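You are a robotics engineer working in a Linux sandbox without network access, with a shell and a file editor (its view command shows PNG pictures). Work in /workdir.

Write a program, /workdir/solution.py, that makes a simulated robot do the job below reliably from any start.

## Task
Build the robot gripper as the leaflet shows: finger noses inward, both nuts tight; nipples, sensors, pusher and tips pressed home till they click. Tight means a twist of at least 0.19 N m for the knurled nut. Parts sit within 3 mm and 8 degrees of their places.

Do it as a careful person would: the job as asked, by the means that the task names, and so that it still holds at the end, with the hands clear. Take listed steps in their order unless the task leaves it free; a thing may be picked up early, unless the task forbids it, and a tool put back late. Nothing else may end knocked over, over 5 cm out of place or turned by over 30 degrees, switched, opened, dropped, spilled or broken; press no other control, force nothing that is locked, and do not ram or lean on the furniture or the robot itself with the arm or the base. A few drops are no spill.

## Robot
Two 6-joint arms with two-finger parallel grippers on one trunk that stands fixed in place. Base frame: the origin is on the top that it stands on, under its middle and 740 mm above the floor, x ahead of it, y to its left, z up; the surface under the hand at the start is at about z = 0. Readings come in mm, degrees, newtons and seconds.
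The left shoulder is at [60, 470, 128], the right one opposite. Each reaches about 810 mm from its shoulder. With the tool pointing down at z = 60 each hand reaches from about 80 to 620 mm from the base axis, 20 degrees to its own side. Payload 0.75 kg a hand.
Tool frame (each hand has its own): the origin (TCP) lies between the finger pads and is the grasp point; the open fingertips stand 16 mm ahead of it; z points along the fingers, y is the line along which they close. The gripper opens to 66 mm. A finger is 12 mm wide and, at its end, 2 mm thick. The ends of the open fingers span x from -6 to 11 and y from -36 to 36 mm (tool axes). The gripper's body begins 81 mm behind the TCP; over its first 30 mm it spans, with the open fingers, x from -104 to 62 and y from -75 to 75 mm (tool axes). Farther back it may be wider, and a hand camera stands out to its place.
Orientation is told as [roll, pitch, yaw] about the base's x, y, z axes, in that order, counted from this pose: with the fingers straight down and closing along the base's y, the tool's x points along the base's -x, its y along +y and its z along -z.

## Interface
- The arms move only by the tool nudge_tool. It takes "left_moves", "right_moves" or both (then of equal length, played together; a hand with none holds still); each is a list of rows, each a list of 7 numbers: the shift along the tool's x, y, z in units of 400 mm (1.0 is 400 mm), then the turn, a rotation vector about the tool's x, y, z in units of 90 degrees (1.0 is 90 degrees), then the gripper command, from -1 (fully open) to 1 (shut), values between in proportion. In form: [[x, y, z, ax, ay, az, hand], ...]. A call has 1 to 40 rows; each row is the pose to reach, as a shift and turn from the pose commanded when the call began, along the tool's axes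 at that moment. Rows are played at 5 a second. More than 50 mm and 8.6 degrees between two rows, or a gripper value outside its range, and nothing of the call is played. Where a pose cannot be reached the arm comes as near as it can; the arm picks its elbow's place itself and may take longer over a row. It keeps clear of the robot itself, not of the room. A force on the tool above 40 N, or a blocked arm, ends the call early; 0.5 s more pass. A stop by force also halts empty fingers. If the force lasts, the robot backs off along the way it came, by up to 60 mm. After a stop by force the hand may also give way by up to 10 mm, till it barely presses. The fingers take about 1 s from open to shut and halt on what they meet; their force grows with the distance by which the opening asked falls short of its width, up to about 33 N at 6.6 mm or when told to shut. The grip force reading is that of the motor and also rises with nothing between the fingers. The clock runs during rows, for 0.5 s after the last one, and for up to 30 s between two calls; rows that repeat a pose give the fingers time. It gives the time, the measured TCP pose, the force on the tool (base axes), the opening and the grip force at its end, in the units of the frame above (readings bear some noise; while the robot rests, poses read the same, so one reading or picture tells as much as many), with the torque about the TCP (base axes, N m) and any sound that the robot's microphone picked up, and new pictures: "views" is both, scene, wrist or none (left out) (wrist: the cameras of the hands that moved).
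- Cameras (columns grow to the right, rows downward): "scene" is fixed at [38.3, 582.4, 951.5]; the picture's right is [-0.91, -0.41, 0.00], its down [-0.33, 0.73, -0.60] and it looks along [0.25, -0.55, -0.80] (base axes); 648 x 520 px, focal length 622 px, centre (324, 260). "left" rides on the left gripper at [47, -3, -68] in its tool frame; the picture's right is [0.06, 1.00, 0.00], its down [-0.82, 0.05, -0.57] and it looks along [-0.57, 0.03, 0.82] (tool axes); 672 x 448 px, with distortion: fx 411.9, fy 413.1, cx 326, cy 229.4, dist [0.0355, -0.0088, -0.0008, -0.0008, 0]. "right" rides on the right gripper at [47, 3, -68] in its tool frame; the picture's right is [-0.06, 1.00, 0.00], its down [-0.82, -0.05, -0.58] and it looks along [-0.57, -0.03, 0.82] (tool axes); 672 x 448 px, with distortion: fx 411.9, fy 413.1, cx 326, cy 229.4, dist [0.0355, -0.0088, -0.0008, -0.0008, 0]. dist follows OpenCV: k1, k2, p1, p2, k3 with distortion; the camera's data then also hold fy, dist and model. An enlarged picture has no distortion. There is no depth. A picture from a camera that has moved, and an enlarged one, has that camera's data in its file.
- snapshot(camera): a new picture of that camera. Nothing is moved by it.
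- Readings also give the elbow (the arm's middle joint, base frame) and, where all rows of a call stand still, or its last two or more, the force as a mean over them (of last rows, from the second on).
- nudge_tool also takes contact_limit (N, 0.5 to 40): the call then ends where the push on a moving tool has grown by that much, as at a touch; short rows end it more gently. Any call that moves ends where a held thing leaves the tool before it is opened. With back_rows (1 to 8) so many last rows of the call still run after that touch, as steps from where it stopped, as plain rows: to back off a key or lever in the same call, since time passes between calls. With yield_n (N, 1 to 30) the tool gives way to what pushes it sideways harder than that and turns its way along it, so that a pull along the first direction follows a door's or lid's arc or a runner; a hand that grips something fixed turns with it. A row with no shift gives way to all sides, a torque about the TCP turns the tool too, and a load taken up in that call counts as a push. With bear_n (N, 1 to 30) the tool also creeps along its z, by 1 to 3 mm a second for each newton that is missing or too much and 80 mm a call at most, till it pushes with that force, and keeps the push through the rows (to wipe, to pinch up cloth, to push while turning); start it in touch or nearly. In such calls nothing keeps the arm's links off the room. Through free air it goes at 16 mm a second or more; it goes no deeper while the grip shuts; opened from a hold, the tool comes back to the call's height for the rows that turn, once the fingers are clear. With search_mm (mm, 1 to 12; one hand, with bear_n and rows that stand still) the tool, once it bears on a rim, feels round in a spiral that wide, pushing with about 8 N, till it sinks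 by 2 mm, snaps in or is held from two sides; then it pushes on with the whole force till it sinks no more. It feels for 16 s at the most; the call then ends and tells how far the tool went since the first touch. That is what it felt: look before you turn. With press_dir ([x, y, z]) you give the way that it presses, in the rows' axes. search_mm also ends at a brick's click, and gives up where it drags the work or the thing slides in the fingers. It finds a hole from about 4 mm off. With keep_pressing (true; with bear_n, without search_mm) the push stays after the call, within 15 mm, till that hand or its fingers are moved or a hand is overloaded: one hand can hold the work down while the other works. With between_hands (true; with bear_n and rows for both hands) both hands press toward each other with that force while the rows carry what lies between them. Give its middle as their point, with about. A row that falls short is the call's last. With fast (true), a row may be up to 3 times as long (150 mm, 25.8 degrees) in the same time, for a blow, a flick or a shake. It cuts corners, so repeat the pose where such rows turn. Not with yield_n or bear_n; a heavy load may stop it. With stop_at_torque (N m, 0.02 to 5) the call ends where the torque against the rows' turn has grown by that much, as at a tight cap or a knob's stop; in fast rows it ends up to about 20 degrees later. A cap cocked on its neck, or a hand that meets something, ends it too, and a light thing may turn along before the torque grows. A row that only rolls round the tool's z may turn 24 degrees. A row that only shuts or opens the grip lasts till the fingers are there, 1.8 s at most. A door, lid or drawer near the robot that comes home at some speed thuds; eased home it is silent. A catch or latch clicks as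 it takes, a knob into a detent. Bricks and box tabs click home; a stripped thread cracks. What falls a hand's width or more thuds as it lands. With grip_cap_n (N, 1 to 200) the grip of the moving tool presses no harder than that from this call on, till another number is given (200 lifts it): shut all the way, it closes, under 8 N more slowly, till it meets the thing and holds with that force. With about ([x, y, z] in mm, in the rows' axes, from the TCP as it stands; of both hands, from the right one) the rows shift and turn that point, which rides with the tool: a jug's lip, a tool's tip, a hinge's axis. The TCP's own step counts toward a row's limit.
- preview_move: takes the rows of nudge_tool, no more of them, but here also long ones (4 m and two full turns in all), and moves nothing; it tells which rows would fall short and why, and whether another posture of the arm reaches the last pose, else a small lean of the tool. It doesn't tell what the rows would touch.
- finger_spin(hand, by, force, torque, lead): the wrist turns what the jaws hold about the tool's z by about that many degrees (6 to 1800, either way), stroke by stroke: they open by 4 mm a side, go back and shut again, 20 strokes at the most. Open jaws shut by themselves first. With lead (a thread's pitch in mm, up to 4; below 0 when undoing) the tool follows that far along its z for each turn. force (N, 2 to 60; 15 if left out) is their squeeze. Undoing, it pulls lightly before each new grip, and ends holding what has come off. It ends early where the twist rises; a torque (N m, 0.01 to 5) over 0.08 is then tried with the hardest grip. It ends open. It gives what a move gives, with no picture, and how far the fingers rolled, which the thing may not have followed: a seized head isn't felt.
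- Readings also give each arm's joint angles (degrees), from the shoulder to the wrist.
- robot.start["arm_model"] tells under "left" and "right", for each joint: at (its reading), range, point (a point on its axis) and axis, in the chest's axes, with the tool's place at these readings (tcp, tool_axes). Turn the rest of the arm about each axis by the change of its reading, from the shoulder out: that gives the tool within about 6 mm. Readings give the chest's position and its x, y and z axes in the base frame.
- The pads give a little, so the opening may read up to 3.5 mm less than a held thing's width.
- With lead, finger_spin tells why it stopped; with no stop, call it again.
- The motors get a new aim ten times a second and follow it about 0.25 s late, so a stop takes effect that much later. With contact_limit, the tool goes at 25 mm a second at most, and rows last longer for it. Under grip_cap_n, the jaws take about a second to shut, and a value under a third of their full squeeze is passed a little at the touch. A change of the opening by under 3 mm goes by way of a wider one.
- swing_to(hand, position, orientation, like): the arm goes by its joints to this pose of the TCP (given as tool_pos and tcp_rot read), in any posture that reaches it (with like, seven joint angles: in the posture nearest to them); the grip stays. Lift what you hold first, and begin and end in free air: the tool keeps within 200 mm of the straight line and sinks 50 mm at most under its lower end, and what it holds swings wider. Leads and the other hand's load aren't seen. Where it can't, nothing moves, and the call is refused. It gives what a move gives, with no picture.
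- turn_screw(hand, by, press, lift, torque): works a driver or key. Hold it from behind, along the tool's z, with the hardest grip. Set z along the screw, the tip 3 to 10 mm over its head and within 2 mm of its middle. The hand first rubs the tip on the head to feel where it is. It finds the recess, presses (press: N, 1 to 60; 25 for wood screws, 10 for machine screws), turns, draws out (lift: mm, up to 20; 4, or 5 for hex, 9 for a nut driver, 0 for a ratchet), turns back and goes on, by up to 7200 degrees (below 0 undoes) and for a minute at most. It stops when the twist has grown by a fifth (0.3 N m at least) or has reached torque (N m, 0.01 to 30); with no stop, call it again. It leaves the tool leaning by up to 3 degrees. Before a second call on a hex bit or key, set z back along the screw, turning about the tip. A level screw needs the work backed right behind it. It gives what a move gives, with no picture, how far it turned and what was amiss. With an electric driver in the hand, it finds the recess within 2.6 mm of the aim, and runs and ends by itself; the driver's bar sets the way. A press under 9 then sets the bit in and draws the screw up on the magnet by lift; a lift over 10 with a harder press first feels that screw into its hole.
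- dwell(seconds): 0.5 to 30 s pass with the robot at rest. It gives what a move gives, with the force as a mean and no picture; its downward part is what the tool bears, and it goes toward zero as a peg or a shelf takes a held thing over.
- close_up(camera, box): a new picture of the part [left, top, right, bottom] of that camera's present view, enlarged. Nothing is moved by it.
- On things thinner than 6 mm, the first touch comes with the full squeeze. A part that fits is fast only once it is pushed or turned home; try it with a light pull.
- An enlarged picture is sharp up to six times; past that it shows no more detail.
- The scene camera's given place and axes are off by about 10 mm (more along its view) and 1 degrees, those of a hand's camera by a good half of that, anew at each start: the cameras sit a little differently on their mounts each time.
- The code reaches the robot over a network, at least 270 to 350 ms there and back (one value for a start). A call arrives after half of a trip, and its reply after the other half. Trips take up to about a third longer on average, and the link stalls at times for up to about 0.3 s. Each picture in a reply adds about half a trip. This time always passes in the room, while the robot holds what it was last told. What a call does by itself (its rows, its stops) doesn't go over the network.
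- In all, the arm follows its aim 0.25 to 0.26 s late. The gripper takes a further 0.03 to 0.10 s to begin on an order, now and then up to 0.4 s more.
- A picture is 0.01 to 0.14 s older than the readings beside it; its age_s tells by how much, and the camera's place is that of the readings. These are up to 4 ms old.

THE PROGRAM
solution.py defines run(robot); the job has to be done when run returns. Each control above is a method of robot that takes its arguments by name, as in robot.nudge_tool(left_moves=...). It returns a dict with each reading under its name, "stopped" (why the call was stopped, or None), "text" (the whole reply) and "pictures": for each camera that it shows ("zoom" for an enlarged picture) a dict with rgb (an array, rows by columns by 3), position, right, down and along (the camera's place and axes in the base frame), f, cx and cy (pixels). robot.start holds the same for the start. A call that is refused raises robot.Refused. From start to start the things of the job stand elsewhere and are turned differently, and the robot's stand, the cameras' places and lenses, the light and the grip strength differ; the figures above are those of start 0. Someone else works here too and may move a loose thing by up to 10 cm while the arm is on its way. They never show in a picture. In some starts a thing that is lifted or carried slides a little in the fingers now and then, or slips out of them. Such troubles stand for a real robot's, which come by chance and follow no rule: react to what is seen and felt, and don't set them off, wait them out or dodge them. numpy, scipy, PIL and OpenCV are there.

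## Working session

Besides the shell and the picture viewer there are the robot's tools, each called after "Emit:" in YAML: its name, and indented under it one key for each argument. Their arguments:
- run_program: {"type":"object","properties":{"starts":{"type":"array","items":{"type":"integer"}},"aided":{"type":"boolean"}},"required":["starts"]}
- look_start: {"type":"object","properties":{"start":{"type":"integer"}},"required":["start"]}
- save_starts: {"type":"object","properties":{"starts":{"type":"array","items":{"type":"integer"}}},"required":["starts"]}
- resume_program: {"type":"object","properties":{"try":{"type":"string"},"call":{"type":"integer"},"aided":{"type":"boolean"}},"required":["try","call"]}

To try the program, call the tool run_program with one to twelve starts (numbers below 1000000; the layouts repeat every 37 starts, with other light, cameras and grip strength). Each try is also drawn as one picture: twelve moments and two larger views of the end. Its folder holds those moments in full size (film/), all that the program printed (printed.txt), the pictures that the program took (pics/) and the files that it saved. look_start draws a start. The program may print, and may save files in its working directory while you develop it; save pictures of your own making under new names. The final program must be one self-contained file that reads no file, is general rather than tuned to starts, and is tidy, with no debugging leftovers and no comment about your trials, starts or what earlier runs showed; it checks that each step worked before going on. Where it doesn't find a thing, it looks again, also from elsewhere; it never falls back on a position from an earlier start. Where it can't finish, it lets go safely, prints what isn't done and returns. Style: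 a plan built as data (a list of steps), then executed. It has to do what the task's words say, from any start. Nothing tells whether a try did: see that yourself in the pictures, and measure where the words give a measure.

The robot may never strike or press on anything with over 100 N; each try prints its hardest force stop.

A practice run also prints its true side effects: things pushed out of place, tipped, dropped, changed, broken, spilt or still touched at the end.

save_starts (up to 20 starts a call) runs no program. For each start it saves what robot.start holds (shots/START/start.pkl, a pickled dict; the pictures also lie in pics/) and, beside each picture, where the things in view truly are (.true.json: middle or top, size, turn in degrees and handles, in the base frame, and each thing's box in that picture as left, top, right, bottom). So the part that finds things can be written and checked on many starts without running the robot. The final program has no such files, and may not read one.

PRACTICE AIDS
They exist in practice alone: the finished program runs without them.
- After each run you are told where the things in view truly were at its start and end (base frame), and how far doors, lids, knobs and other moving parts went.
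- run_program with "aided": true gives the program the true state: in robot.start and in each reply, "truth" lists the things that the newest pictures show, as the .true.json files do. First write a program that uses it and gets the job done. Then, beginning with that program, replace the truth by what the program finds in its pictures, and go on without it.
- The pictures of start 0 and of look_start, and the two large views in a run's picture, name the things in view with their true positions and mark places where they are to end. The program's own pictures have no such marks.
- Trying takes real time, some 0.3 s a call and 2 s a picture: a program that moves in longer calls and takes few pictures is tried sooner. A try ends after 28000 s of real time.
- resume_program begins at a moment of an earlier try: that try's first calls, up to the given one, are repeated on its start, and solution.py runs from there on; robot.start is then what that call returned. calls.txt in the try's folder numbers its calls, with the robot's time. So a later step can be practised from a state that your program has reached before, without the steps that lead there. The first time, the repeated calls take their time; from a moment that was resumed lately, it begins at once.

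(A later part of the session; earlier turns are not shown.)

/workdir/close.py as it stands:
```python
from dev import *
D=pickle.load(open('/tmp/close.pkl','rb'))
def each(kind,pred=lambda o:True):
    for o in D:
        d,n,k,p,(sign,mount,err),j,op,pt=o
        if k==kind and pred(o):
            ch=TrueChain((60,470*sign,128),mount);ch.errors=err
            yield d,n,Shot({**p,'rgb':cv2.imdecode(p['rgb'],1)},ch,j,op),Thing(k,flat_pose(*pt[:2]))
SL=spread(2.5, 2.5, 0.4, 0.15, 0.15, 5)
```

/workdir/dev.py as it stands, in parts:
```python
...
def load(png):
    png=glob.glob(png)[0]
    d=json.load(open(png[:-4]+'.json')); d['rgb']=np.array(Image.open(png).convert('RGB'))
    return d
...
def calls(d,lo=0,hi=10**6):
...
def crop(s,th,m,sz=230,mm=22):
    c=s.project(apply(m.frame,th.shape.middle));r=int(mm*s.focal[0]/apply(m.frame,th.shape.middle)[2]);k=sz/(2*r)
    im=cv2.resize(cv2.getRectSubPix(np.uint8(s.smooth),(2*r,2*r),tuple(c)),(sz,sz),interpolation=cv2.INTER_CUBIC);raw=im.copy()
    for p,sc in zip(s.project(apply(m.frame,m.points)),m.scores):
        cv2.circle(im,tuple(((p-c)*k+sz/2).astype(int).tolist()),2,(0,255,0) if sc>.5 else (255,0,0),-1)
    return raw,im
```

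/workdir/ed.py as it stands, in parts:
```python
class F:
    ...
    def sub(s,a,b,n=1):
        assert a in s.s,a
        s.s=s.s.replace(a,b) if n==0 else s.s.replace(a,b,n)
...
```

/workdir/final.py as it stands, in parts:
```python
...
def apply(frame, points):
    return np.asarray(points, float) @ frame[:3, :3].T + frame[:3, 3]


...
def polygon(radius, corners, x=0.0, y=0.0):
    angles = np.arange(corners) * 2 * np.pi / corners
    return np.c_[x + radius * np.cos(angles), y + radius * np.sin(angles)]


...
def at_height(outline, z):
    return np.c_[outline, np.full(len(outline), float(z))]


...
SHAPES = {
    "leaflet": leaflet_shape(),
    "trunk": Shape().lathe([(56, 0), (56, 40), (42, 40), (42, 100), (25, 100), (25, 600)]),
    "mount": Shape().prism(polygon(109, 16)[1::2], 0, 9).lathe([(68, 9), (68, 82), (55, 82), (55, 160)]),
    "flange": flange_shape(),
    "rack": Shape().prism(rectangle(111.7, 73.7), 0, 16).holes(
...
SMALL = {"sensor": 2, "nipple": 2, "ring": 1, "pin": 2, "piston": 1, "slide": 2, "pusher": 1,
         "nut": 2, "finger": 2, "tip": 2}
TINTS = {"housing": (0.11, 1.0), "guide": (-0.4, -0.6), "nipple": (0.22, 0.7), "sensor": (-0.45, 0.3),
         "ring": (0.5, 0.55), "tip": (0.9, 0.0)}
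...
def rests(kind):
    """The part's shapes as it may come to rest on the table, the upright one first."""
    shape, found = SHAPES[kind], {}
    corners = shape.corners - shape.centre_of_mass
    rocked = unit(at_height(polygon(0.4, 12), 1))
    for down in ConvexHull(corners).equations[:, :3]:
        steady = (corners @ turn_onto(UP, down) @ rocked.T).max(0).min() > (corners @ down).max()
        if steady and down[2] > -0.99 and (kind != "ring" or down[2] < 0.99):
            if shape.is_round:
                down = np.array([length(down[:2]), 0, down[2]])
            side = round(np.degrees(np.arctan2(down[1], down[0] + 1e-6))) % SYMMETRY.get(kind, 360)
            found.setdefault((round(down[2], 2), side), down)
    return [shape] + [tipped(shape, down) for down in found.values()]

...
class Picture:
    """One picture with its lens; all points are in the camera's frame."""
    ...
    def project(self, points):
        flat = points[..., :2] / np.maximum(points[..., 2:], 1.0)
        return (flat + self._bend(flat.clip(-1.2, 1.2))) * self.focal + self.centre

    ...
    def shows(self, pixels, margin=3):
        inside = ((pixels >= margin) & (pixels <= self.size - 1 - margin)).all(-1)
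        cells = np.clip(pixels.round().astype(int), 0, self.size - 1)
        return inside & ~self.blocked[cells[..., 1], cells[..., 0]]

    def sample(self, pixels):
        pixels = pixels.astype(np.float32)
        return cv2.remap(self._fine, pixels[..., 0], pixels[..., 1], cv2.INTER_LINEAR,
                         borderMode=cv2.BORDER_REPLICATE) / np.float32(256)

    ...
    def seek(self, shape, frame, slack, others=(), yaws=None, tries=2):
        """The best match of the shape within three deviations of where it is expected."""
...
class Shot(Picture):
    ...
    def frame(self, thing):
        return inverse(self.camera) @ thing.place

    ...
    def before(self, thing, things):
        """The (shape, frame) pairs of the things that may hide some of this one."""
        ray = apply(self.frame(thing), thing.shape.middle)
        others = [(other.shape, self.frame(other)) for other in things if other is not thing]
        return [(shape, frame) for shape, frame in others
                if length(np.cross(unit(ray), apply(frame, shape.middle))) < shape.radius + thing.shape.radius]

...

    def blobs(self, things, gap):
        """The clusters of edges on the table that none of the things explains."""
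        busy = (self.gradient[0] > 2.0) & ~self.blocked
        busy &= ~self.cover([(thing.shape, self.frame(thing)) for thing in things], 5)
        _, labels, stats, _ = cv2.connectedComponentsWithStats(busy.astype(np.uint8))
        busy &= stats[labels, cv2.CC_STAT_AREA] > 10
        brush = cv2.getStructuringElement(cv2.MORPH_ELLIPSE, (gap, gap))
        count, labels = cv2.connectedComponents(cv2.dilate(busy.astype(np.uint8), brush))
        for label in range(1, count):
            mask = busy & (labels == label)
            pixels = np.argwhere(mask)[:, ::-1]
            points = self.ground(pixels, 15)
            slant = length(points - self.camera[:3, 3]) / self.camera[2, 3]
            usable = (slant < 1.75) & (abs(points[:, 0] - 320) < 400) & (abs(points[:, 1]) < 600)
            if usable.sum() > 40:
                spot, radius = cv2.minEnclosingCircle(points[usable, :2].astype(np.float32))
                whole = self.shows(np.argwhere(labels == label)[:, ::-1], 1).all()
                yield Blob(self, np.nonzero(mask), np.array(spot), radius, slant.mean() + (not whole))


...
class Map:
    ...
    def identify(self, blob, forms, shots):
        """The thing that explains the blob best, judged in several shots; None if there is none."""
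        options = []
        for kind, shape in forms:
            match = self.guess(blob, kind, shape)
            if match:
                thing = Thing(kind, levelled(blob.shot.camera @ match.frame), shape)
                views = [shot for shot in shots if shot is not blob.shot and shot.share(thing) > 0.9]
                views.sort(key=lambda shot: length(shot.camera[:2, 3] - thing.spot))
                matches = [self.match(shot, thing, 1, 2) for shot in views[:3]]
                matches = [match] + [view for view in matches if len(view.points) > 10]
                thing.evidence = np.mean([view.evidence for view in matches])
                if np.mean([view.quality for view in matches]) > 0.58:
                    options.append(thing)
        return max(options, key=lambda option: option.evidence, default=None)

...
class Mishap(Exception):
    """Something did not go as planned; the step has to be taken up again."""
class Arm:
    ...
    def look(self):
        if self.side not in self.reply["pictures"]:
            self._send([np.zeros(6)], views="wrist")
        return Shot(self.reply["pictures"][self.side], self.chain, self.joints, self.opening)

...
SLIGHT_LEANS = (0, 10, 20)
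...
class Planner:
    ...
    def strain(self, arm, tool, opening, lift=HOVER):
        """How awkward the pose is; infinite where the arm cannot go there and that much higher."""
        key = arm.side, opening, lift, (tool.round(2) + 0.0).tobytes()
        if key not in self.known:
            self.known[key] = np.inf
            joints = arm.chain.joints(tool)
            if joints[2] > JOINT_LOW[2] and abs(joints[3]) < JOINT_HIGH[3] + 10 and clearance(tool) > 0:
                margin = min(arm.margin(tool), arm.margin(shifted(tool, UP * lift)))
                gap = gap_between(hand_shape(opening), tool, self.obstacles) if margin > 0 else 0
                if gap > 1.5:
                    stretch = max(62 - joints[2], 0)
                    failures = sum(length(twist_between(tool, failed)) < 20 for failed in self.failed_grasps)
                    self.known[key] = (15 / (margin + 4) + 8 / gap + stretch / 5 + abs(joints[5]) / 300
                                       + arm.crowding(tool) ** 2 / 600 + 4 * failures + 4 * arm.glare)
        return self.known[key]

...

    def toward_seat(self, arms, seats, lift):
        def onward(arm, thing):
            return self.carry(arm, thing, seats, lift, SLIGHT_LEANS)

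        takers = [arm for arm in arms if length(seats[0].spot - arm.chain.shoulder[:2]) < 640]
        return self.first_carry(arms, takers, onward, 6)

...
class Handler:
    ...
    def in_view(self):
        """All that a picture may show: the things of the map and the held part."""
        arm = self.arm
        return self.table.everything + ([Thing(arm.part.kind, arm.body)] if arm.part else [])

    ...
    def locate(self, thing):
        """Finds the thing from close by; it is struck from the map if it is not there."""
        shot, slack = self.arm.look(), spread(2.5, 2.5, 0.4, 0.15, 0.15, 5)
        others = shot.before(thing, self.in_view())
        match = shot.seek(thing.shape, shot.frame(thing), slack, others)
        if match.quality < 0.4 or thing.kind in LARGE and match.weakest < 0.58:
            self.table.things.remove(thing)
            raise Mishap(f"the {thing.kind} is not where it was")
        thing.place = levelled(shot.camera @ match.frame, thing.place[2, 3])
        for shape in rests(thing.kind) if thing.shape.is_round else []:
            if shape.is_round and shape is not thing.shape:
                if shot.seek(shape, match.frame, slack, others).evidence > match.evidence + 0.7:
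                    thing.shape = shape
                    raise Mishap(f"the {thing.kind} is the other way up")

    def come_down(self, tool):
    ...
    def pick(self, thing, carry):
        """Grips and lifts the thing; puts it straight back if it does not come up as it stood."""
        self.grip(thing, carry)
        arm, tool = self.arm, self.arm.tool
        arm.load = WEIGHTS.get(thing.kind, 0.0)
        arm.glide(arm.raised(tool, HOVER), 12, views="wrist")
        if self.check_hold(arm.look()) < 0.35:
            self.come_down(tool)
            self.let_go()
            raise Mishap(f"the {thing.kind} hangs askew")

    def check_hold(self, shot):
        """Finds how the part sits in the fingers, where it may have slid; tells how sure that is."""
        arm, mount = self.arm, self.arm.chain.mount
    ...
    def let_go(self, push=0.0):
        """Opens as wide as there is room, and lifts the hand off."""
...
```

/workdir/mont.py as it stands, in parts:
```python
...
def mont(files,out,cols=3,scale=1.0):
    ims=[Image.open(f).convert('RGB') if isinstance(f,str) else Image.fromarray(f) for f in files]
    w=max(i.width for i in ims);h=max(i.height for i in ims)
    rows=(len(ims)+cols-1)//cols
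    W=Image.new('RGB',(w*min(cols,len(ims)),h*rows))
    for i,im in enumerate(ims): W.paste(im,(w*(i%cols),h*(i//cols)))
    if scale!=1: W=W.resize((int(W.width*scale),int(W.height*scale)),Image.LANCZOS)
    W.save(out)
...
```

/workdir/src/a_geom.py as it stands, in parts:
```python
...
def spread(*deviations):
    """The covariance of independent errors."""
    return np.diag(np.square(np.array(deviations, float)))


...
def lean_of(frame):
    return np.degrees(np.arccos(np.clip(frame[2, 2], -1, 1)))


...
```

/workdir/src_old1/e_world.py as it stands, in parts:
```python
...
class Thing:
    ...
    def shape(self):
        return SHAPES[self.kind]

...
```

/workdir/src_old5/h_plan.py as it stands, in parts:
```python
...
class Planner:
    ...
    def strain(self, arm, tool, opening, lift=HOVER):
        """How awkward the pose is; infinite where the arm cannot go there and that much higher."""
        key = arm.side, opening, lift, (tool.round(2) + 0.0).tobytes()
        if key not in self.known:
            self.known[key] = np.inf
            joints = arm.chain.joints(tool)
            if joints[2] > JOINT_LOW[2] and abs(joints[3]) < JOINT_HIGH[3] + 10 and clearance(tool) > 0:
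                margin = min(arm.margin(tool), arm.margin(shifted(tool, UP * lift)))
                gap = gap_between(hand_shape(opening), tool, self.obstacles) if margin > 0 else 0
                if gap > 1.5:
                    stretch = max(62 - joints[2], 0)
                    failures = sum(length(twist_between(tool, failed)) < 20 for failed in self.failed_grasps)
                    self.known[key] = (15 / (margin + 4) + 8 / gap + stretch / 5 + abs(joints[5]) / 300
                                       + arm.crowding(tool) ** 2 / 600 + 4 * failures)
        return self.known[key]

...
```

View /tmp/a.png

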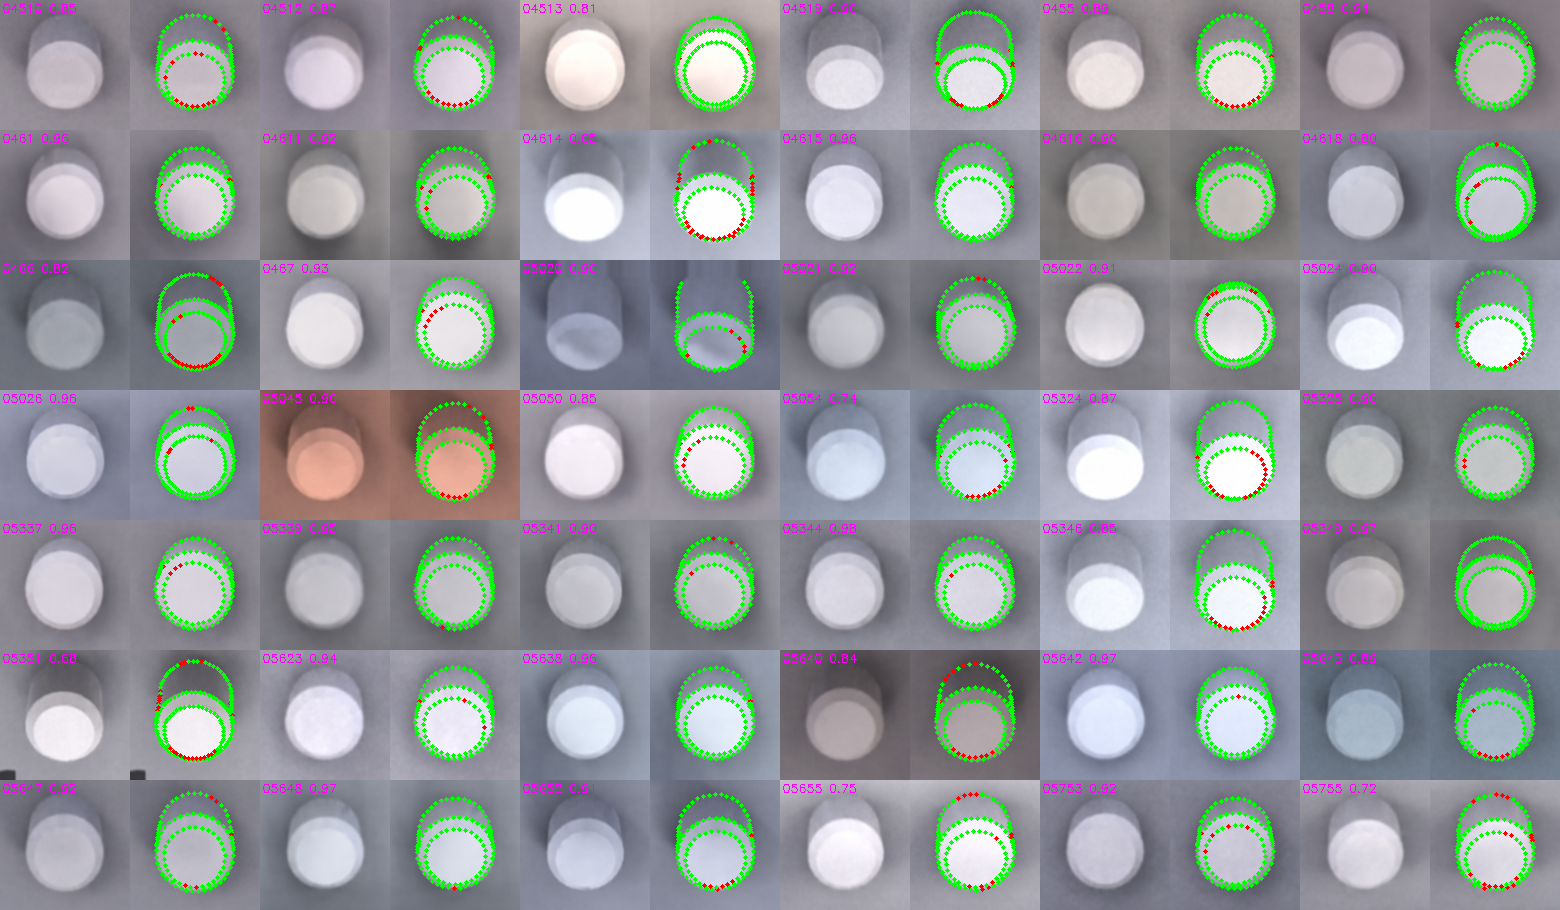

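```bash
cd /workdir && cat > q.py <<'E'
from close import *
def ratio(s,shape,frame):
    top=shape.corners[:,2].max()
    bore,face=(s.sample(s.project(apply(frame,at_height(polygon(r,12),top)))[None]).sum(2) for r in (1.5,5))
    return np.percentile(bore,25)/np.median(face)
for kind in('pusher','tip'):
    rows=[]
    for d,n,s,t in each(kind):
        r=[]
        for sh in (rests(kind)[0],rests(kind)[-1]):
            m=s.seek(sh,s.frame(t),SL);r+=[round(m.quality,2),len(m.points),round(float(ratio(s,sh,m.frame)),2)]
        rows.append((r[2],d,n,r,crop(s,t,m,100,16)[0]))
    rows.sort(key=lambda r:r[0])
    print(kind,[r[0] for r in rows])
    print([r[3][5] for r in rows])
    ims=[]
    for r in rows[:75 if kind=='pusher' else 15]:
        im=r[4];cv2.putText(im,'%.2f %.2f'%(r[3][2],r[3][5]),(2,12),0,0.4,(255,0,255),1);cv2.putText(im,'%s %d n%d'%(r[1][9:],r[2],r[3][1]),(2,95),0,0.35,(255,0,255),1);ims.append(im)
    if kind=='pusher': A=ims
mont(A+ims,'/tmp/a.png',15,1)
E
python3 q.py
```

```text
pusher [0.34, 0.34, 0.35, 0.35, 0.35, 0.35, 0.35, 0.35, 0.35, 0.35, 0.35, 0.36, 0.36, 0.36, 0.36, 0.36, 0.37, 0.37, 0.37, 0.37, 0.37, 0.38, 0.38, 0.38, 0.39, 0.39, 0.4, 0.4, 0.4, 0.4, 0.41, 0.42, 0.42, 0.43, 0.43, 0.43, 0.44, 0.44, 0.44, 0.44, 0.44, 0.45, 0.45, 0.45, 0.45, 0.46, 0.46, 0.46, 0.48, 0.48, 0.49, 0.51, 0.53, 0.59, 0.59, 0.91, 0.96, 0.96, 0.96, 0.97, 0.97, 0.97, 0.98, 0.98, 0.98, 0.98, 0.98, 0.98, 0.98, 0.98, 0.98, 0.98, 0.98, 0.98, 0.98, 0.98, 0.99, 0.99, 0.99, 0.99, 0.99, 0.99, 0.99, 0.99, 0.99, 0.99, 0.99, 0.99, 0.99, 0.99, 0.99, 0.99, 0.99, 0.99, 0.99, 0.99, 0.99, 0.99, 0.99, 0.99, 0.99, 0.99, 0.99, 0.99, 0.99, 0.99, 0.99, 0.99, 0.99, 0.99, 0.99, 0.99, 0.99, 0.99, 1.0, 1.0, 1.0, 1.0, 1.0, 1.0, 1.0, 1.0, 1.0, 1.0, 1.0, 1.0, 1.0, 1.0, 1.0, 1.0, 1.0, 1.0, 1.0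, 1.0, 1.0, 1.0, 1.0, 1.0, 1.0, 1.0, 1.0, 1.0, 1.0, 1.0, 1.0, 1.0, 1.0, 1.0, 1.0, 1.0, 1.0, 1.0, 1.0, 1.0, 1.0, 1.0, 1.0, 1.0, 1.0, 1.0, 1.0, 1.0, 1.0, 1.0, 1.0, 1.0, 1.0, 1.0, 1.0, 1.0, 1.0, 1.0, 1.0, 1.01, 1.01, 1.01, 1.01, 1.01, 1.01, 1.01, 1.01, 1.01, 1.01, 1.02]
[0.3, 0.31, 0.32, 0.31, 0.31, 0.3, 0.3, 0.31, 0.3, 0.31, 0.3, 0.31, 0.33, 0.31, 0.31, 0.31, 0.31, 0.33, 0.33, 0.32, 0.32, 0.33, 0.33, 0.33, 0.38, 0.44, 0.38, 0.38, 0.38, 0.37, 0.41, 0.41, 0.4, 0.42, 0.42, 0.38, 0.45, 0.41, 0.43, 0.42, 0.47, 0.41, 0.43, 0.43, 0.42, 0.44, 0.45, 0.43, 0.46, 0.46, 0.5, 0.49, 0.52, 0.33, 0.59, 0.92, 0.97, 0.96, 1.0, 0.97, 0.97, 0.96, 0.98, 0.98, 0.99, 0.98, 0.99, 0.97, 0.98, 0.98, 0.98, 0.99, 0.99, 0.98, 0.98, 0.98, 0.99, 0.99, 0.98, 1.0, 0.99, 1.0, 0.99, 0.99, 1.0, 0.99, 0.99, 0.99, 0.99, 1.0, 0.98, 1.0, 0.99, 1.0, 0.99, 0.99, 0.99, 0.99, 1.0, 0.99, 0.99, 0.99, 0.97, 0.99, 0.99, 0.99, 1.0, 1.0, 0.99, 0.99, 0.99, 0.99, 1.0, 0.99, 1.0, 1.01, 1.0, 1.0, 1.0, 0.99, 1.0, 0.99, 1.0, 1.0, 1.0, 1.0, 1.0, 1.0, 1.0, 1.0, 1.0, 1.0, 0.99, 1.0, 1.0, 0.99, 1.0, 1.0, 1.0, 1.0, 1.0, 0.99, 1.0, 0.99, 1.01, 1.0, 1.0, 1.0, 1.0, 1.01, 1.01, 1.0, 1.0, 1.0, 1.0, 1.01, 1.0, 1.0, 1.0, 1.0, 1.0, 1.0, 0.88, 1.01, 1.0, 1.0, 1.0, 0.76, 1.0, 1.0, 1.0, 1.0, 1.0, 1.0, 1.01, 1.0, 1.0, 1.0, 1.01, 1.03, 1.01, 1.01, 1.01, 0.97]
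tip [0.93, 0.93, 0.94, 0.94, 0.95, 0.95, 0.95, 0.95, 0.95, 0.95, 0.96, 0.96, 0.96, 0.96, 0.96, 0.96, 0.96, 0.96, 0.97, 0.97, 0.97, 0.97, 0.97, 0.97, 0.97, 0.97, 0.97, 0.97, 0.97, 0.97, 0.97, 0.97, 0.97, 0.98, 0.98, 0.98, 0.98, 0.98, 0.98, 0.98, 0.98, 0.98, 0.98, 0.98, 0.98, 0.98, 0.98, 0.98, 0.98, 0.98, 0.98, 0.98, 0.98, 0.98, 0.98, 0.98, 0.98, 0.98, 0.98, 0.98, 0.98, 0.98, 0.98, 0.98, 0.98, 0.98, 0.98, 0.98, 0.98, 0.98, 0.98, 0.98, 0.98, 0.98, 0.98, 0.98, 0.98, 0.98, 0.98, 0.98, 0.98, 0.98, 0.99, 0.99, 0.99, 0.99, 0.99, 0.99, 0.99, 0.99, 0.99, 0.99, 0.99, 0.99, 0.99, 0.99, 0.99, 0.99, 0.99, 0.99, 0.99, 0.99, 0.99, 0.99, 0.99, 0.99, 0.99, 0.99, 0.99, 0.99, 0.99, 0.99, 0.99, 0.99, 0.99, 0.99, 0.99, 0.99, 0.99, 0.99, 0.99, 1.0, 1.0, 1.0, 1.0, 1.0, 1.0, 1.0, 1.0, 1.0, 1.0, 1.0, 1.0, 1.0, 1.0, 1.0, 1.0, 1.0, 1.0, 1.0, 1.0, 1.0, 1.0, 1.0, 1.0, 1.0, 1.0, 1.0, 1.0, 1.0, 1.0, 1.0, 1.0, 1.0, 1.0, 1.0, 1.0, 1.0, 1.0, 1.0, 1.0, 1.0, 1.0, 1.0, 1.0, 1.0, 1.0, 1.0, 1.01, 1.01, 1.01, 1.01, 1.01, 1.01, 1.01, 1.01, 1.01, 1.01, 1.01, 1.01, 1.01, 1.01, 1.01, 1.01, 1.02, 1.02, 1.02, 1.02, 1.02, 1.02, 1.03]
[0.93, 0.9, 0.94, 0.93, 0.96, 0.97, 0.95, 0.97, 0.97, 0.95, 1.13, 0.97, 0.97, 0.98, 0.97, 0.98, 0.97, 0.97, 1.01, 0.97, 0.97, 1.02, 0.99, 0.99, 0.98, 0.97, 1.0, 0.98, 0.99, 0.97, 0.99, 0.97, 1.0, 0.98, 1.0, 0.98, 0.98, 1.0, 0.98, 0.99, 0.99, 0.99, 0.98, 0.98, 1.0, 0.98, 0.97, 1.02, 0.98, 1.01, 0.98, 1.0, 1.0, 0.98, 0.98, 0.98, 0.97, 0.98, 0.98, 1.01, 0.99, 0.98, 0.98, 0.99, 1.04, 0.98, 0.98, 1.01, 1.0, 1.0, 0.98, 1.01, 0.98, 0.98, 0.98, 0.98, 0.99, 0.98, 0.99, 0.99, 1.0, 0.98, 1.0, 0.97, 0.99, 1.01, 0.99, 0.99, 1.01, 1.06, 1.0, 1.02, 0.97, 1.0, 1.01, 1.0, 0.96, 0.98, 0.99, 0.99, 1.04, 1.01, 0.99, 1.01, 1.01, 1.0, 0.99, 0.99, 0.99, 0.98, 0.99, 0.99, 0.97, 1.0, 1.01, 1.0, 0.99, 1.0, 1.0, 1.0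, 1.0, 1.02, 0.99, 1.0, 1.02, 1.04, 1.01, 0.99, 1.0, 0.99, 1.0, 1.0, 1.0, 0.99, 1.0, 0.98, 0.99, 1.01, 1.01, 1.0, 1.01, 1.06, 1.0, 1.0, 1.01, 1.0, 1.03, 1.0, 1.03, 0.99, 1.0, 1.02, 0.98, 1.03, 1.01, 1.0, 0.99, 1.02, 1.01, 1.01, 0.99, 0.98, 1.02, 1.03, 1.01, 0.99, 1.01, 1.01, 1.0, 1.01, 1.02, 1.02, 1.01, 0.97, 1.01, 1.01, 1.01, 1.02, 1.01, 0.98, 1.04, 1.0, 1.03, 1.0, 1.03, 1.02, 1.0, 1.02, 0.99, 0.98, 1.04]
```

View /tmp/a.png

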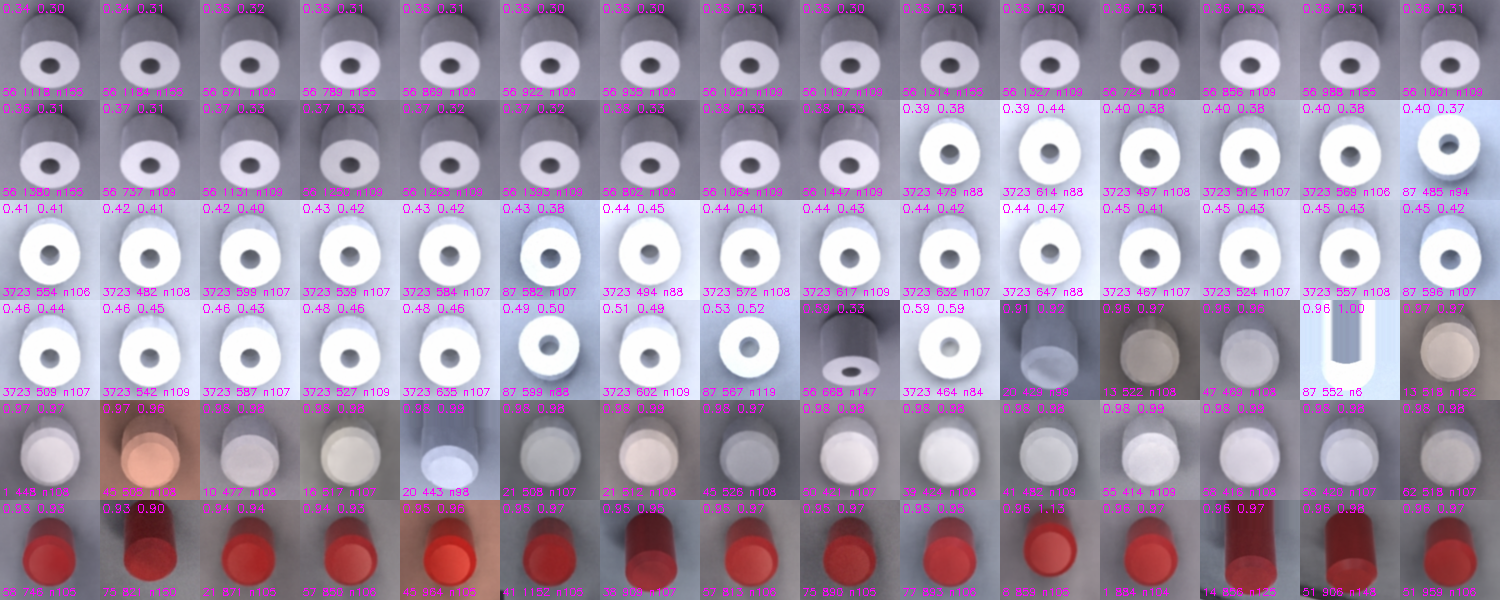

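```bash
cd /workdir && cat ed.py && sed -n 1,94p src/a_geom.py | grep -n "def apply" -A3; cat > q.py <<'E'
from ed import F
with F('e_') as f:
    f.sub('''    def blobs(self, things, gap):''','''    def way_up(self, thing, frame):
        """The shape of the thing at this frame: a standing cap is upside down if its dark bore shows."""
        top = thing.shape.corners[:, 2].max()
        pixels = np.array([self.project(apply(frame, at_height(polygon(radius, 12), top))) for radius in (1.5, 5)])
        if thing.kind not in CAPS or not thing.shape.is_round or not self.shows(pixels).all():
            return thing.shape
        bore, face = self.sample(pixels).sum(2)
        return rests(thing.kind)[-1 if np.percentile(bore, 25) < 0.75 * np.median(face) else 0]

    def blobs(self, things, gap):''')
    f.sub('''                if np.mean([view.quality for view in matches]) > 0.58:
                    options.append(thing)''','''                if np.mean([view.quality for view in matches]) > 0.58:
                    options.append(replace(thing, shape=blob.shot.way_up(thing, match.frame)))''')
with F('b_') as f:
    f.sub('''TINTS = {''','''CAPS = ("pusher", "tip")
TINTS = {''')
    f.sub('''    """The part's shapes as it may come to rest on the table, the upright one first."""''','''    """The part's shapes as it may come to rest on the table, from upright to upside down."""''')
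    f.sub('''for down in found.values()]''','''for _, down in sorted(found.items())]''')
with F('i_') as f:
    f.sub('''        for shape in rests(thing.kind) if thing.shape.is_round else []:
            if shape.is_round and shape is not thing.shape:
                if shot.seek(shape, match.frame, slack, others).evidence > match.evidence + 0.7:
                    thing.shape = shape
                    raise Mishap(f"the {thing.kind} is the other way up")
''','''        expected, thing.shape = thing.shape, shot.way_up(thing, match.frame)
        if thing.shape is not expected:
            raise Mishap(f"the {thing.kind} is the other way up")
''')
    f.sub('''        shot, slack = self.arm.look(), spread(2.5, 2.5, 0.4, 0.15, 0.15, 5)
        others = shot.before(thing, self.in_view())
        match = shot.seek(thing.shape, shot.frame(thing), slack, others)
''','''        shot, slack = self.arm.look(), spread(2.5, 2.5, 0.4, 0.15, 0.15, 5)
        match = shot.seek(thing.shape, shot.frame(thing), slack, shot.before(thing, self.in_view()))
''')
    f.sub('''        self.let_go()
        self.locate(goal)
''','''        self.let_go()
        if goal.shape not in rests(goal.kind):
            goal.shape = SHAPES[goal.kind]
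        self.locate(goal)
''')
with F('h_') as f:
    f.sub(''' + 4 * failures + 4 * arm.glare)''',''' + 4 * failures)''')
    f.sub('''    def toward_seat(self, arms, seats, lift):
        def onward(arm, thing):
            return self.carry(arm, thing, seats, lift, SLIGHT_LEANS)
''','''    def toward_seat(self, arms, seats, lift):
        def onward(arm, thing):
            carry = self.carry(arm, thing, seats, lift, SLIGHT_LEANS)
            return carry and replace(carry, cost=carry.cost + 30 * (arm.glare - min(other.glare for other in takers)))
''')
E
python3 q.py; cat > q.py <<'E'
from dev import *
for k in SMALL: print(k,[round(lean_of(s.rest)) for s in rests(k)])
g=[]
for f in glob.glob('shots/*/start.pkl'):
    s=pickle.load(open(f,'rb'))
    for side in('left','right'): g.append((round(float(Picture(s['pictures'][side]).glare.mean()),3),f.split('/')[1],side))
print(sorted(g)[::-1][:25],len(g))
for d in ('064_start74','064_start3723','064_start87'):
    o=[]
    for n,name,k,r in calls(d,0,62):
        for c,p in r['pictures'].items():
            if c!='scene': o.append((c[0],round(float(Picture(p).glare.mean()),2)))
    print(d,' '.join(a+str(b) for a,b in o))
E
python3 q.py
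```

```text
class F:
    def __init__(s,n):
        import glob;s.p=glob.glob(f'/workdir/src/{n}*.py')[0];s.s=open(s.p).read()
    def __enter__(s): return s
    def __exit__(s,e,*a):
        if not e: open(s.p,'w').write(s.s)
    def sub(s,a,b,n=1):
        assert a in s.s,a
        s.s=s.s.replace(a,b) if n==0 else s.s.replace(a,b,n)
    def between(s,a,b,new):
        i=s.s.index(a);j=s.s.index(b,i) if b else len(s.s);s.s=s.s[:i]+new+s.s[j:]
48:def apply(frame, points):
49-    return np.asarray(points, float) @ frame[:3, :3].T + frame[:3, 3]
50-
51-
sensor [0, 90]
nipple [0, 90]
ring [0, 90]
pin [0, 90]
piston [0, 108]
slide [0, 90, 101, 115, 180]
pusher [0, 90, 180]
nut [0, 46, 90, 180]
finger [0, 74, 90, 90, 90, 160, 162, 162]
tip [0, 90, 180]
[(0.168, '3723', 'right'), (0.073, '3793', 'left'), (0.051, '3703', 'left'), (0.037, '3790', 'left'), (0.037, '3779', 'left'), (0.036, '3788', 'right'), (0.036, '23', 'right'), (0.035, '3752', 'left'), (0.033, '2', 'right'), (0.031, '3778', 'right'), (0.028, '3789', 'right'), (0.024, '3787', 'right'), (0.023, '3756', 'right'), (0.023, '3725', 'left'), (0.022, '3739', 'right'), (0.021, '3722', 'right'), (0.018, '3702', 'right'), (0.018, '14', 'right'), (0.013, '3759', 'right'), (0.013, '3723', 'left'), (0.011, '3778', 'left'), (0.011, '3757', 'right'), (0.011, '3713', 'left'), (0.01, '3716', 'right'), (0.008, '9', 'left')] 206
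064_start74 l0.62 l0.56 l0.64 l0.58 l0.63 l0.57 l0.56 l0.6 l0.58 l0.56 l0.53 l0.5 l0.55 l0.59 l0.51 r0.0 r0.0 r0.0 r0.0 r0.01 r0.01 r0.0 r0.0 r0.04 r0.0 r0.0 r0.0 r0.0 r0.0 r0.0
064_start3723 l0.0 l0.0 l0.0 l0.0 l0.0 l0.0 l0.0 l0.02 l0.0 l0.0 l0.01 l0.05 l0.0 l0.0 l0.0 r0.02 r0.52 r0.1 r0.09 r0.51 r0.28 r0.16 r0.18 r0.26 r0.33 r0.3 r0.26 r0.26 r0.35 r0.43
064_start87 l0.0 l0.0 l0.0 l0.02 l0.0 l0.0 l0.0 l0.0 l0.0 l0.0 l0.0 l0.0 l0.0 l0.0 l0.0 r0.0 r0.0 r0.0 r0.0 r0.01 r0.01 r0.03 r0.05 r0.04 r0.01 r0.01 r0.06 r0.0 r0.01 r0.0
```

```bash
cd /workdir && cat > q.py <<'E'
from ed import F
with F('h_') as f:
    f.sub('''cost=carry.cost + 30 * (arm.glare - min(other.glare for other in takers)))''','''cost=carry.cost + 40 * arm.glare ** 2)''')
E
python3 q.py; cat resurvey.py; (python3 resurvey.py 064_start3723 064_start74 064_start87 057_start56 > /tmp/r1.txt 2>&1 &) ; python3 resurvey.py 064_start75 064_start77 064_start79 064_start56 > /tmp/r2.txt 2>&1; sleep 20; cat /tmp/r1.txt /tmp/r2.txt | cut -c1-400
```

```text
from dev import *
import dev,time
dev.log2=lambda *a:0
class Rep(Replay):
    def __init__(s,d):
        s.c=calls(d,0,63);s.i=0;s.Refused=KeyError;s.start={'pictures':{}}
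        for side in('left','right'):
            r=next(c[3] for c in s.c if side in c[3]['pictures'] and side+'_tool_pos' in c[3])
            s.start.update({k:v for k,v in r.items() if k.startswith(side)});s.start['pictures'][side]=r['pictures'][side]
ti=Map.take_in;notes=[]
def take(s,o): notes.append(''.join(t.kind[0] for t in o.things));ti(s,o)
Map.take_in=take
for d in sys.argv[1:]:
    r=Rep(d);arms=[Arm(r,'left'),Arm(r,'right')];t0=time.process_time();notes.clear();t=survey(r,arms)
    T={(NAMES[x['name']],*x['centre']) for c in r.c for x in c[3].get('truth') or [] if x['name'] in NAMES}
    D=[(k,min((apply(x.place,x.shape.middle)[:2]-p[:2] for x in t.of_kind(k)),key=length,default=np.array([99,99]))) for k,*p in T]
    m=np.median([e for k,e in D],0) if D else 0;w=max(D,key=lambda x:length(x[1]-m),default=('',np.zeros(2)))
    print(d,notes,t.missing(t.counts),'off',np.round(m),'worst',w[0],round(length(w[1]-m),1),'J1',[round(a.chain.errors[0],1) for a in arms],'leaf',t.fixtures[-1].spot.round(),round(time.process_time()-t0),flush=True)
064_start3723 ['cghf', 'fr'] [] off [-9.  0.] worst slide 1.5 J1 [0.5, -0.6] leaf [ 488. -106.] 148
064_start74 ['cfrgh', 'frg'] [] off [-3. -1.] worst housing 2.3 J1 [-0.8, -0.3] leaf [520. -30.] 105
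064_start87 ['hcfrg', 'rf'] [] off [3. 3.] worst cover 2.1 J1 [-0.0, -1.5] leaf [503.  88.] 82
064_start75 ['gcfrh', 'r'] [] off [-1.  4.] worst cover 4.3 J1 [0.2, -0.0] leaf [547. 161.] 98
064_start77 ['cfgrh', 'rf'] [] off [-1.  2.] worst guide 3.1 J1 [-0.2, 0.7] leaf [557.  43.] 106
064_start79 ['cgfrh', 'rf'] [] off [9. 3.] worst housing 2.7 J1 [-1.0, 0.0] leaf [520.  38.] 94
064_start56 ['cfrhg', 'fr'] [] off [ 2. -2.] worst cover 1.9 J1 [0.1, 0.2] leaf [471. 100.] 102
```

```bash
cd /workdir && cat rep.sh; ./rep.sh 064 130 8 | grep -v "^$" | head -90
```

```text
#!/bin/bash
for d in /workdir/runs/$1_start*; do echo "-- $(basename $d) $(grep '=== STEP' $d/log.txt | tail -1 | cut -d' ' -f8-)"; grep -h "^!!\|HEARD\|NOT SEATED\|AGAIN\|LOOSE\|REFUSED\|FAILED\|ALL DONE\|CRASH\|missing \['" $d/log.txt | cut -c1-${2:-110} | head -${3:-14}; done
-- 064_start3723 call 632 t 1145.1
!! 272 the piston is not where it was [ 98.4 -144.8 73.35] 494.0
437 SWING REFUSED [ 70.77 3.12 102.24 30.07 102.7 51.25] [107.47 -0.08 107.94 -41.69 96.69 108.53]
FAILED [15, 16, 17, 18, 19, 20, 21, 22, 23]
-- 064_start56 call 969 t 1550.1
NOT SEATED [-0.48 1.72 9.16]
!! 878 the part slipped out of the fingers [125.05 166.59 86.19] 1350.0
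ALL DONE []
-- 064_start74 call 420 t 887.9
NOT SEATED [-1.72 -3.46 50.59]
!! 240 the part slipped out of the fingers [317.66 -19.03 168.05] 453.9
!! 306 no housing is there to be taken [419.18 438.51 234.25] 602.8
!! 363 no housing is there to be taken [ 357.96 -496.6 235.13] 724.6
!! 420 the flange is not to be seen [357.92 496.22 234.58] 887.9
!! 477 no housing is there to be taken [ 358.66 -496.7 235.21] 1055.7
FAILED [9, 10, 11, 12, 13, 14, 15, 16, 17, 18, 19, 20, 21, 22, 23]
-- 064_start75 call 890 t 1741.9
NOT SEATED [ 1.36 -0.28 7.97]
NOT SEATED [-2.04 -3.15 7.61]
ALL DONE []
-- 064_start77 call 893 t 1786.9
!! 301 the piston is not where it was [177.22 -35.84 73.71] 607.4
NOT SEATED [-0.23 2.69 7.51]
ALL DONE []
-- 064_start79 call 779 t 1475.5
!! 398 the slide is not where it was [ 417.78 -262.03 70.25] 678.7
ALL DONE []
-- 064_start81 call 736 t 1373.8
!! 553 the nut is not where it was [ 331.47 -395.81 62.53] 1017.6
ALL DONE []
-- 064_start83 call 882 t 1490.3
!! 310 the part slipped out of the fingers [ 248.79 -310.93 200.26] 600.3
NOT SEATED [0.43 2.11 7.86]
ALL DONE []
-- 064_start85 call 1186 t 2015.4
NOT SEATED [ 0.84 -1.45 6.84]
ALL DONE []
-- 064_start87 call 1031 t 2033.3
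!! 434 the pusher is the other way up [ 459.03 -401.85 59.65] 801.2
!! 474 the pusher is the other way up [ 443.17 -436.72 64.63] 877.3
!! 522 the pusher is the other way up [ 452.38 -418.24 59.83] 970.9
557 SWING REFUSED [ 58.42 0.39 109.21 35.05 101.87 -127.27] [ 99.86 -6.57 110.19 -36.88 92.76 -63.92]
!! 567 the pusher is the other way up [ 121.4 -188.11 45.61] 1066.3
619 SWING REFUSED [ 61.67 -5.84 106.18 15.49 93.54 58.23] [ 70.55 -7.66 112.09 31.65 84.24 -102.79]
!! 628 the pusher is not where it was [ 52.19 -157.04 62. ] 1213.7
ALL DONE []
```

```bash
cd /workdir && cat /tmp/r1.txt | tail -1 | cut -c1-200; sed -n 1,94p src/a_geom.py; cat src/d_kin.py; cat fin.py
```

```text
057_start56 ['cfrhg', 'fr'] [] off [ 2. -1.] worst cover 1.8 J1 [0.1, 0.2] leaf [472.  99.] 102
"""Builds the robot gripper of the leaflet with two soft arms and their hand cameras.

Lengths are in mm and angles in degrees; poses are 4 x 4 matrices.
"""
import itertools
from collections import Counter
from dataclasses import dataclass, replace
from functools import cache, cached_property

import cv2
import numpy as np
from scipy.linalg import block_diag
from scipy.optimize import lsq_linear
from scipy.spatial import ConvexHull
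from scipy.spatial.transform import Rotation

# ---------------------------------------------------------------- geometry

UP = np.array([0.0, 0.0, 1.0])
RAD = np.pi / 180


def turn(vector):
    """Rotation matrix of a rotation vector."""
    return cv2.Rodrigues(np.asarray(vector, float) * RAD)[0]


def turn_vector(matrix):
    return Rotation.from_matrix(matrix[:3, :3]).as_rotvec(degrees=True)


def pose(position=(0, 0, 0), rotation=None):
    result = np.eye(4)
    result[:3, 3] = position
    if rotation is not None:
        result[:3, :3] = rotation
    return result


def flat_pose(x, y, z=0.0, yaw=0.0):
    return pose((x, y, z), turn((0, 0, yaw)))


def inverse(frame):
    return pose(-frame[:3, :3].T @ frame[:3, 3], frame[:3, :3].T)


def apply(frame, points):
    return np.asarray(points, float) @ frame[:3, :3].T + frame[:3, 3]


def shifted(frame, shift):
    return pose(frame[:3, 3] + shift, frame[:3, :3])


def nudged(frame, twist):
    """The frame after a shift and a turn along its own axes."""
    return frame @ pose(twist[:3], turn(twist[3:]))


def twist_between(first, second):
    step = inverse(first) @ second
    return np.r_[step[:3, 3], turn_vector(step)]


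def retell(frame):
    """The matrix that tells a twist of the outer axes along the axes of this frame."""
    result = np.zeros((6, 6))
    result[:3, :3] = result[3:, 3:] = frame[:3, :3].T
    result[:3, 3:] = frame[:3, :3].T @ np.cross(frame[:3, 3], np.eye(3)) * RAD
    return result


def spread(*deviations):
    """The covariance of independent errors."""
    return np.diag(np.square(np.array(deviations, float)))


def yaw_of(frame):
    return np.degrees(np.arctan2(frame[1, 0] - frame[0, 1], frame[0, 0] + frame[1, 1]))


def levelled(frame, height=0.0):
    return flat_pose(frame[0, 3], frame[1, 3], height, yaw_of(frame))


def lean_of(frame):
    return np.degrees(np.arccos(np.clip(frame[2, 2], -1, 1)))


def length(vectors):
    return np.linalg.norm(vectors, axis=-1)



# ---------------------------------------------------------------- arm kinematics

TOOL_DOWN = np.diag([-1.0, 1.0, -1.0])
UPPER_ARM = np.array([59.55, 0.0, 300.0])
FOREARM = 300.0
HAND = 199.7
JOINT_AXES = np.array([(0, 0, 1), (0, 1, 0), (0, 1, 0), (0, 0, 1), (0, 1, 0), (0, 0, 1)], float)
LINKS = np.array([(0, 0, 0), UPPER_ARM, (0, 0, FOREARM), (0, 0, 0), (0, 0, 0), (0, 0, HAND)])
JOINT_LOW = np.array([-150, -90, 22, -100, 12, -171])
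JOINT_HIGH = np.array([150, 67, 168, 100, 122, 171])


def tool_rotation(yaw, lean=0.0):
    """The tool pointing down, its camera looking along yaw, its fingers leaning that way."""
    return turn((0, 0, yaw)) @ turn((0, -lean, 0)) @ TOOL_DOWN


class Chain:
    """The six joints of one arm."""

    def __init__(self, shoulder):
        self.shoulder = np.asarray(shoulder, float)

    def walk(self, joints):
        """The tool's pose, and a point on each joint's axis with that axis."""
        rotation, point, points, axes = np.eye(3), self.shoulder, [], []
        for angle, axis, link in zip(joints, JOINT_AXES, LINKS):
            points.append(point)
            axes.append(rotation @ axis)
            rotation = rotation @ turn(axis * angle)
            point = point + rotation @ link
        return pose(point, rotation), np.array(points), np.array(axes)

    def tool(self, joints):
        return self.walk(joints)[0]

    def levers(self, joints):
        """Each joint's torque (N m) for a force of one newton on the tool, by base axis."""
        tool, points, axes = self.walk(joints)
        return np.cross(axes, tool[:3, 3] - points) / 1000

    def joints(self, tool):
        """The elbow-up posture for a pose; beyond reach, the arm stretched toward it."""
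        wrist = tool[:3, 3] - HAND * tool[:3, 2] - self.shoulder
        upper, bend = length(UPPER_ARM), np.arctan2(UPPER_ARM[0], UPPER_ARM[2])
        elbow = np.arccos(np.clip((wrist @ wrist - upper ** 2 - FOREARM ** 2)
                                  / (2 * upper * FOREARM), -1, 1))
        lift = (np.arctan2(length(wrist[:2]), wrist[2])
                - np.arctan2(FOREARM * np.sin(elbow), upper + FOREARM * np.cos(elbow)))
        arm = np.degrees([np.arctan2(wrist[1], wrist[0]), lift - bend, elbow + bend])
        rest = turn((0, -arm[1] - arm[2], 0)) @ turn((0, 0, -arm[0])) @ tool[:3, :3]
        return np.r_[arm, np.degrees([np.arctan2(rest[1, 2], rest[0, 2]),
                                      np.arccos(np.clip(rest[2, 2], -1, 1)),
                                      np.arctan2(rest[2, 1], -rest[2, 0])])]

    def weight(self, joints):
        """The torque (N m) that the arm's own weight puts on each joint."""
        tool, points, axes = self.walk(joints)
        torques = np.zeros(6)
        for centre, mass, carriers in (((points[1] + points[2]) / 2, 0.8, 2),
                                       ((points[2] + points[3]) / 2, 0.7, 3),
                                       (points[3] + 90 * tool[:3, 2], 0.9, 6)):
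            torques[:carriers] -= np.cross(axes, centre - points)[:carriers, 2] * mass * 9.81e-3
        return torques


def jaws_shape(opening):
    """The gripper's fingers in the tool's frame, with the edges that outline them to the camera."""
    blade = np.array([(-25.7, 6.6, -50), (-1.9, -0.08, 15.47), (8.11, -0.08, 15.47),
                      (8.11, 1.53, 15.47), (14.15, 15.12, -15), (21.1, 30.7, -50),
                      (-1.9, 1.53, 15.47), (-25.7, 30.7, -50), (21.1, 6.6, -50)])
    root = np.array([(x, y, z) for x, z in ((16, -30), (26, -46), (-20, -30), (26, -55))
                     for y in (12, 70)])
    shape = Shape()
    for side in (1, -1):
        corners = (blade + (0, opening / 2, 0)) * (1, side, 1)
        shape.lines += zip(corners[:4], corners[1:5])
        shape.solid(corners).solid((root + (0, opening / 2, 0)) * (1, side, 1))
    return shape


class TrueChain(Chain):
    """An arm with the errors that its readings do not show.

    These are six joint offsets, the give of four joints under weight, the sideways offset of the
    last joint, and the twist of the camera on its mount.
    """

    DOUBTS = np.r_[1.5, [3.0] * 5, 0.1, 0.2, 0.3, 0.3, 1.5, 1.5, 4, 5, 7, 0.5, 0.5, 0.5]

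    def __init__(self, shoulder, mount):
        super().__init__(shoulder)
        self.given_mount = mount
        self.errors = np.zeros(len(self.DOUBTS))

    @property
    def mount(self):
        return nudged(self.given_mount, self.errors[12:])

    def _bent(self, joints):
        return self.errors[:6] + np.r_[0, self.errors[6:10], 0] * self.weight(joints)

    def _offset(self, roll):
        return turn((0, 0, -roll)) @ np.r_[self.errors[10:12], 0]

    def true_tool(self, joints):
        """Where the tool is at these readings."""
        true = joints + self._bent(joints)
        return self.tool(true) @ pose(self._offset(true[5]))

    def readings_for(self, tool):
        """What the joints read when the tool truly is at this pose."""
        true = self.joints(tool @ pose(-self._offset(self.joints(tool)[5])))
        return true - self._bent(true - self._bent(true - self._bent(true)))

    def camera(self, joints):
        return self.true_tool(joints) @ self.mount

    def camera_slopes(self, joints):
        """The camera's twist for one unit of each error."""
        true = joints + self._bent(joints)
        _, points, axes = self.walk(true)
        turns = retell(self.camera(joints)) @ np.c_[np.cross(points, axes) * RAD, axes].T
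        aside = retell(flat_pose(0, 0, 0, true[5]) @ self.mount)[:, :2]
        return np.c_[turns, (turns * self.weight(joints))[:, 1:5], aside, np.eye(6)]

import ast,glob,re
src=''.join(open(f).read() for f in sorted(glob.glob('/workdir/src/[a-w]_*.py')))+open('/workdir/final_run.py').read()
out=[l for l in src.split('\n') if not re.match(r'\s*(log|log2|st|save|begin|truth_of)\(',l)]
src='\n'.join(out);tree=ast.parse(src)
open('/workdir/final.py','w').write(src)
import builtins,collections
defs=[n.name for n in ast.walk(tree) if isinstance(n,(ast.FunctionDef,ast.ClassDef))]+[t.id for n in tree.body if isinstance(n,ast.Assign) for x in n.targets for t in ast.walk(x) if isinstance(t,ast.Name)]+[a.asname or a.name for n in tree.body if isinstance(n,(ast.Import,ast.ImportFrom)) for a in n.names]
words=collections.Counter(re.findall(r'\w+',src))
print('lines',len(out),'unused',[d for d in defs if words[d]<2 and d not in('run','__post_init__')])
stored={n.id for n in ast.walk(tree) if isinstance(n,ast.Name) and not isinstance(n.ctx,ast.Load)}|set(defs)|{n.arg for n in ast.walk(tree) if isinstance(n,ast.arg)}|{n.name for n in ast.walk(tree) if isinstance(n,ast.ExceptHandler)}
print('undefined',{n.id for n in ast.walk(tree) if isinstance(n,ast.Name)}-stored-set(dir(builtins)))
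for fn in ast.walk(tree):
    if isinstance(fn,ast.FunctionDef):
        s={n.id for n in ast.walk(fn) if isinstance(n,ast.Name) and isinstance(n.ctx,ast.Store)}|{a.arg for a in fn.args.args};l={n.id for n in ast.walk(fn) if isinstance(n,ast.Name) and isinstance(n.ctx,ast.Load)}
        if s-l-{'_','self'}: print('unused local',fn.name,s-l-{'_','self'})
print('long',[i+1 for i,l in enumerate(out) if len(l)>120])
```

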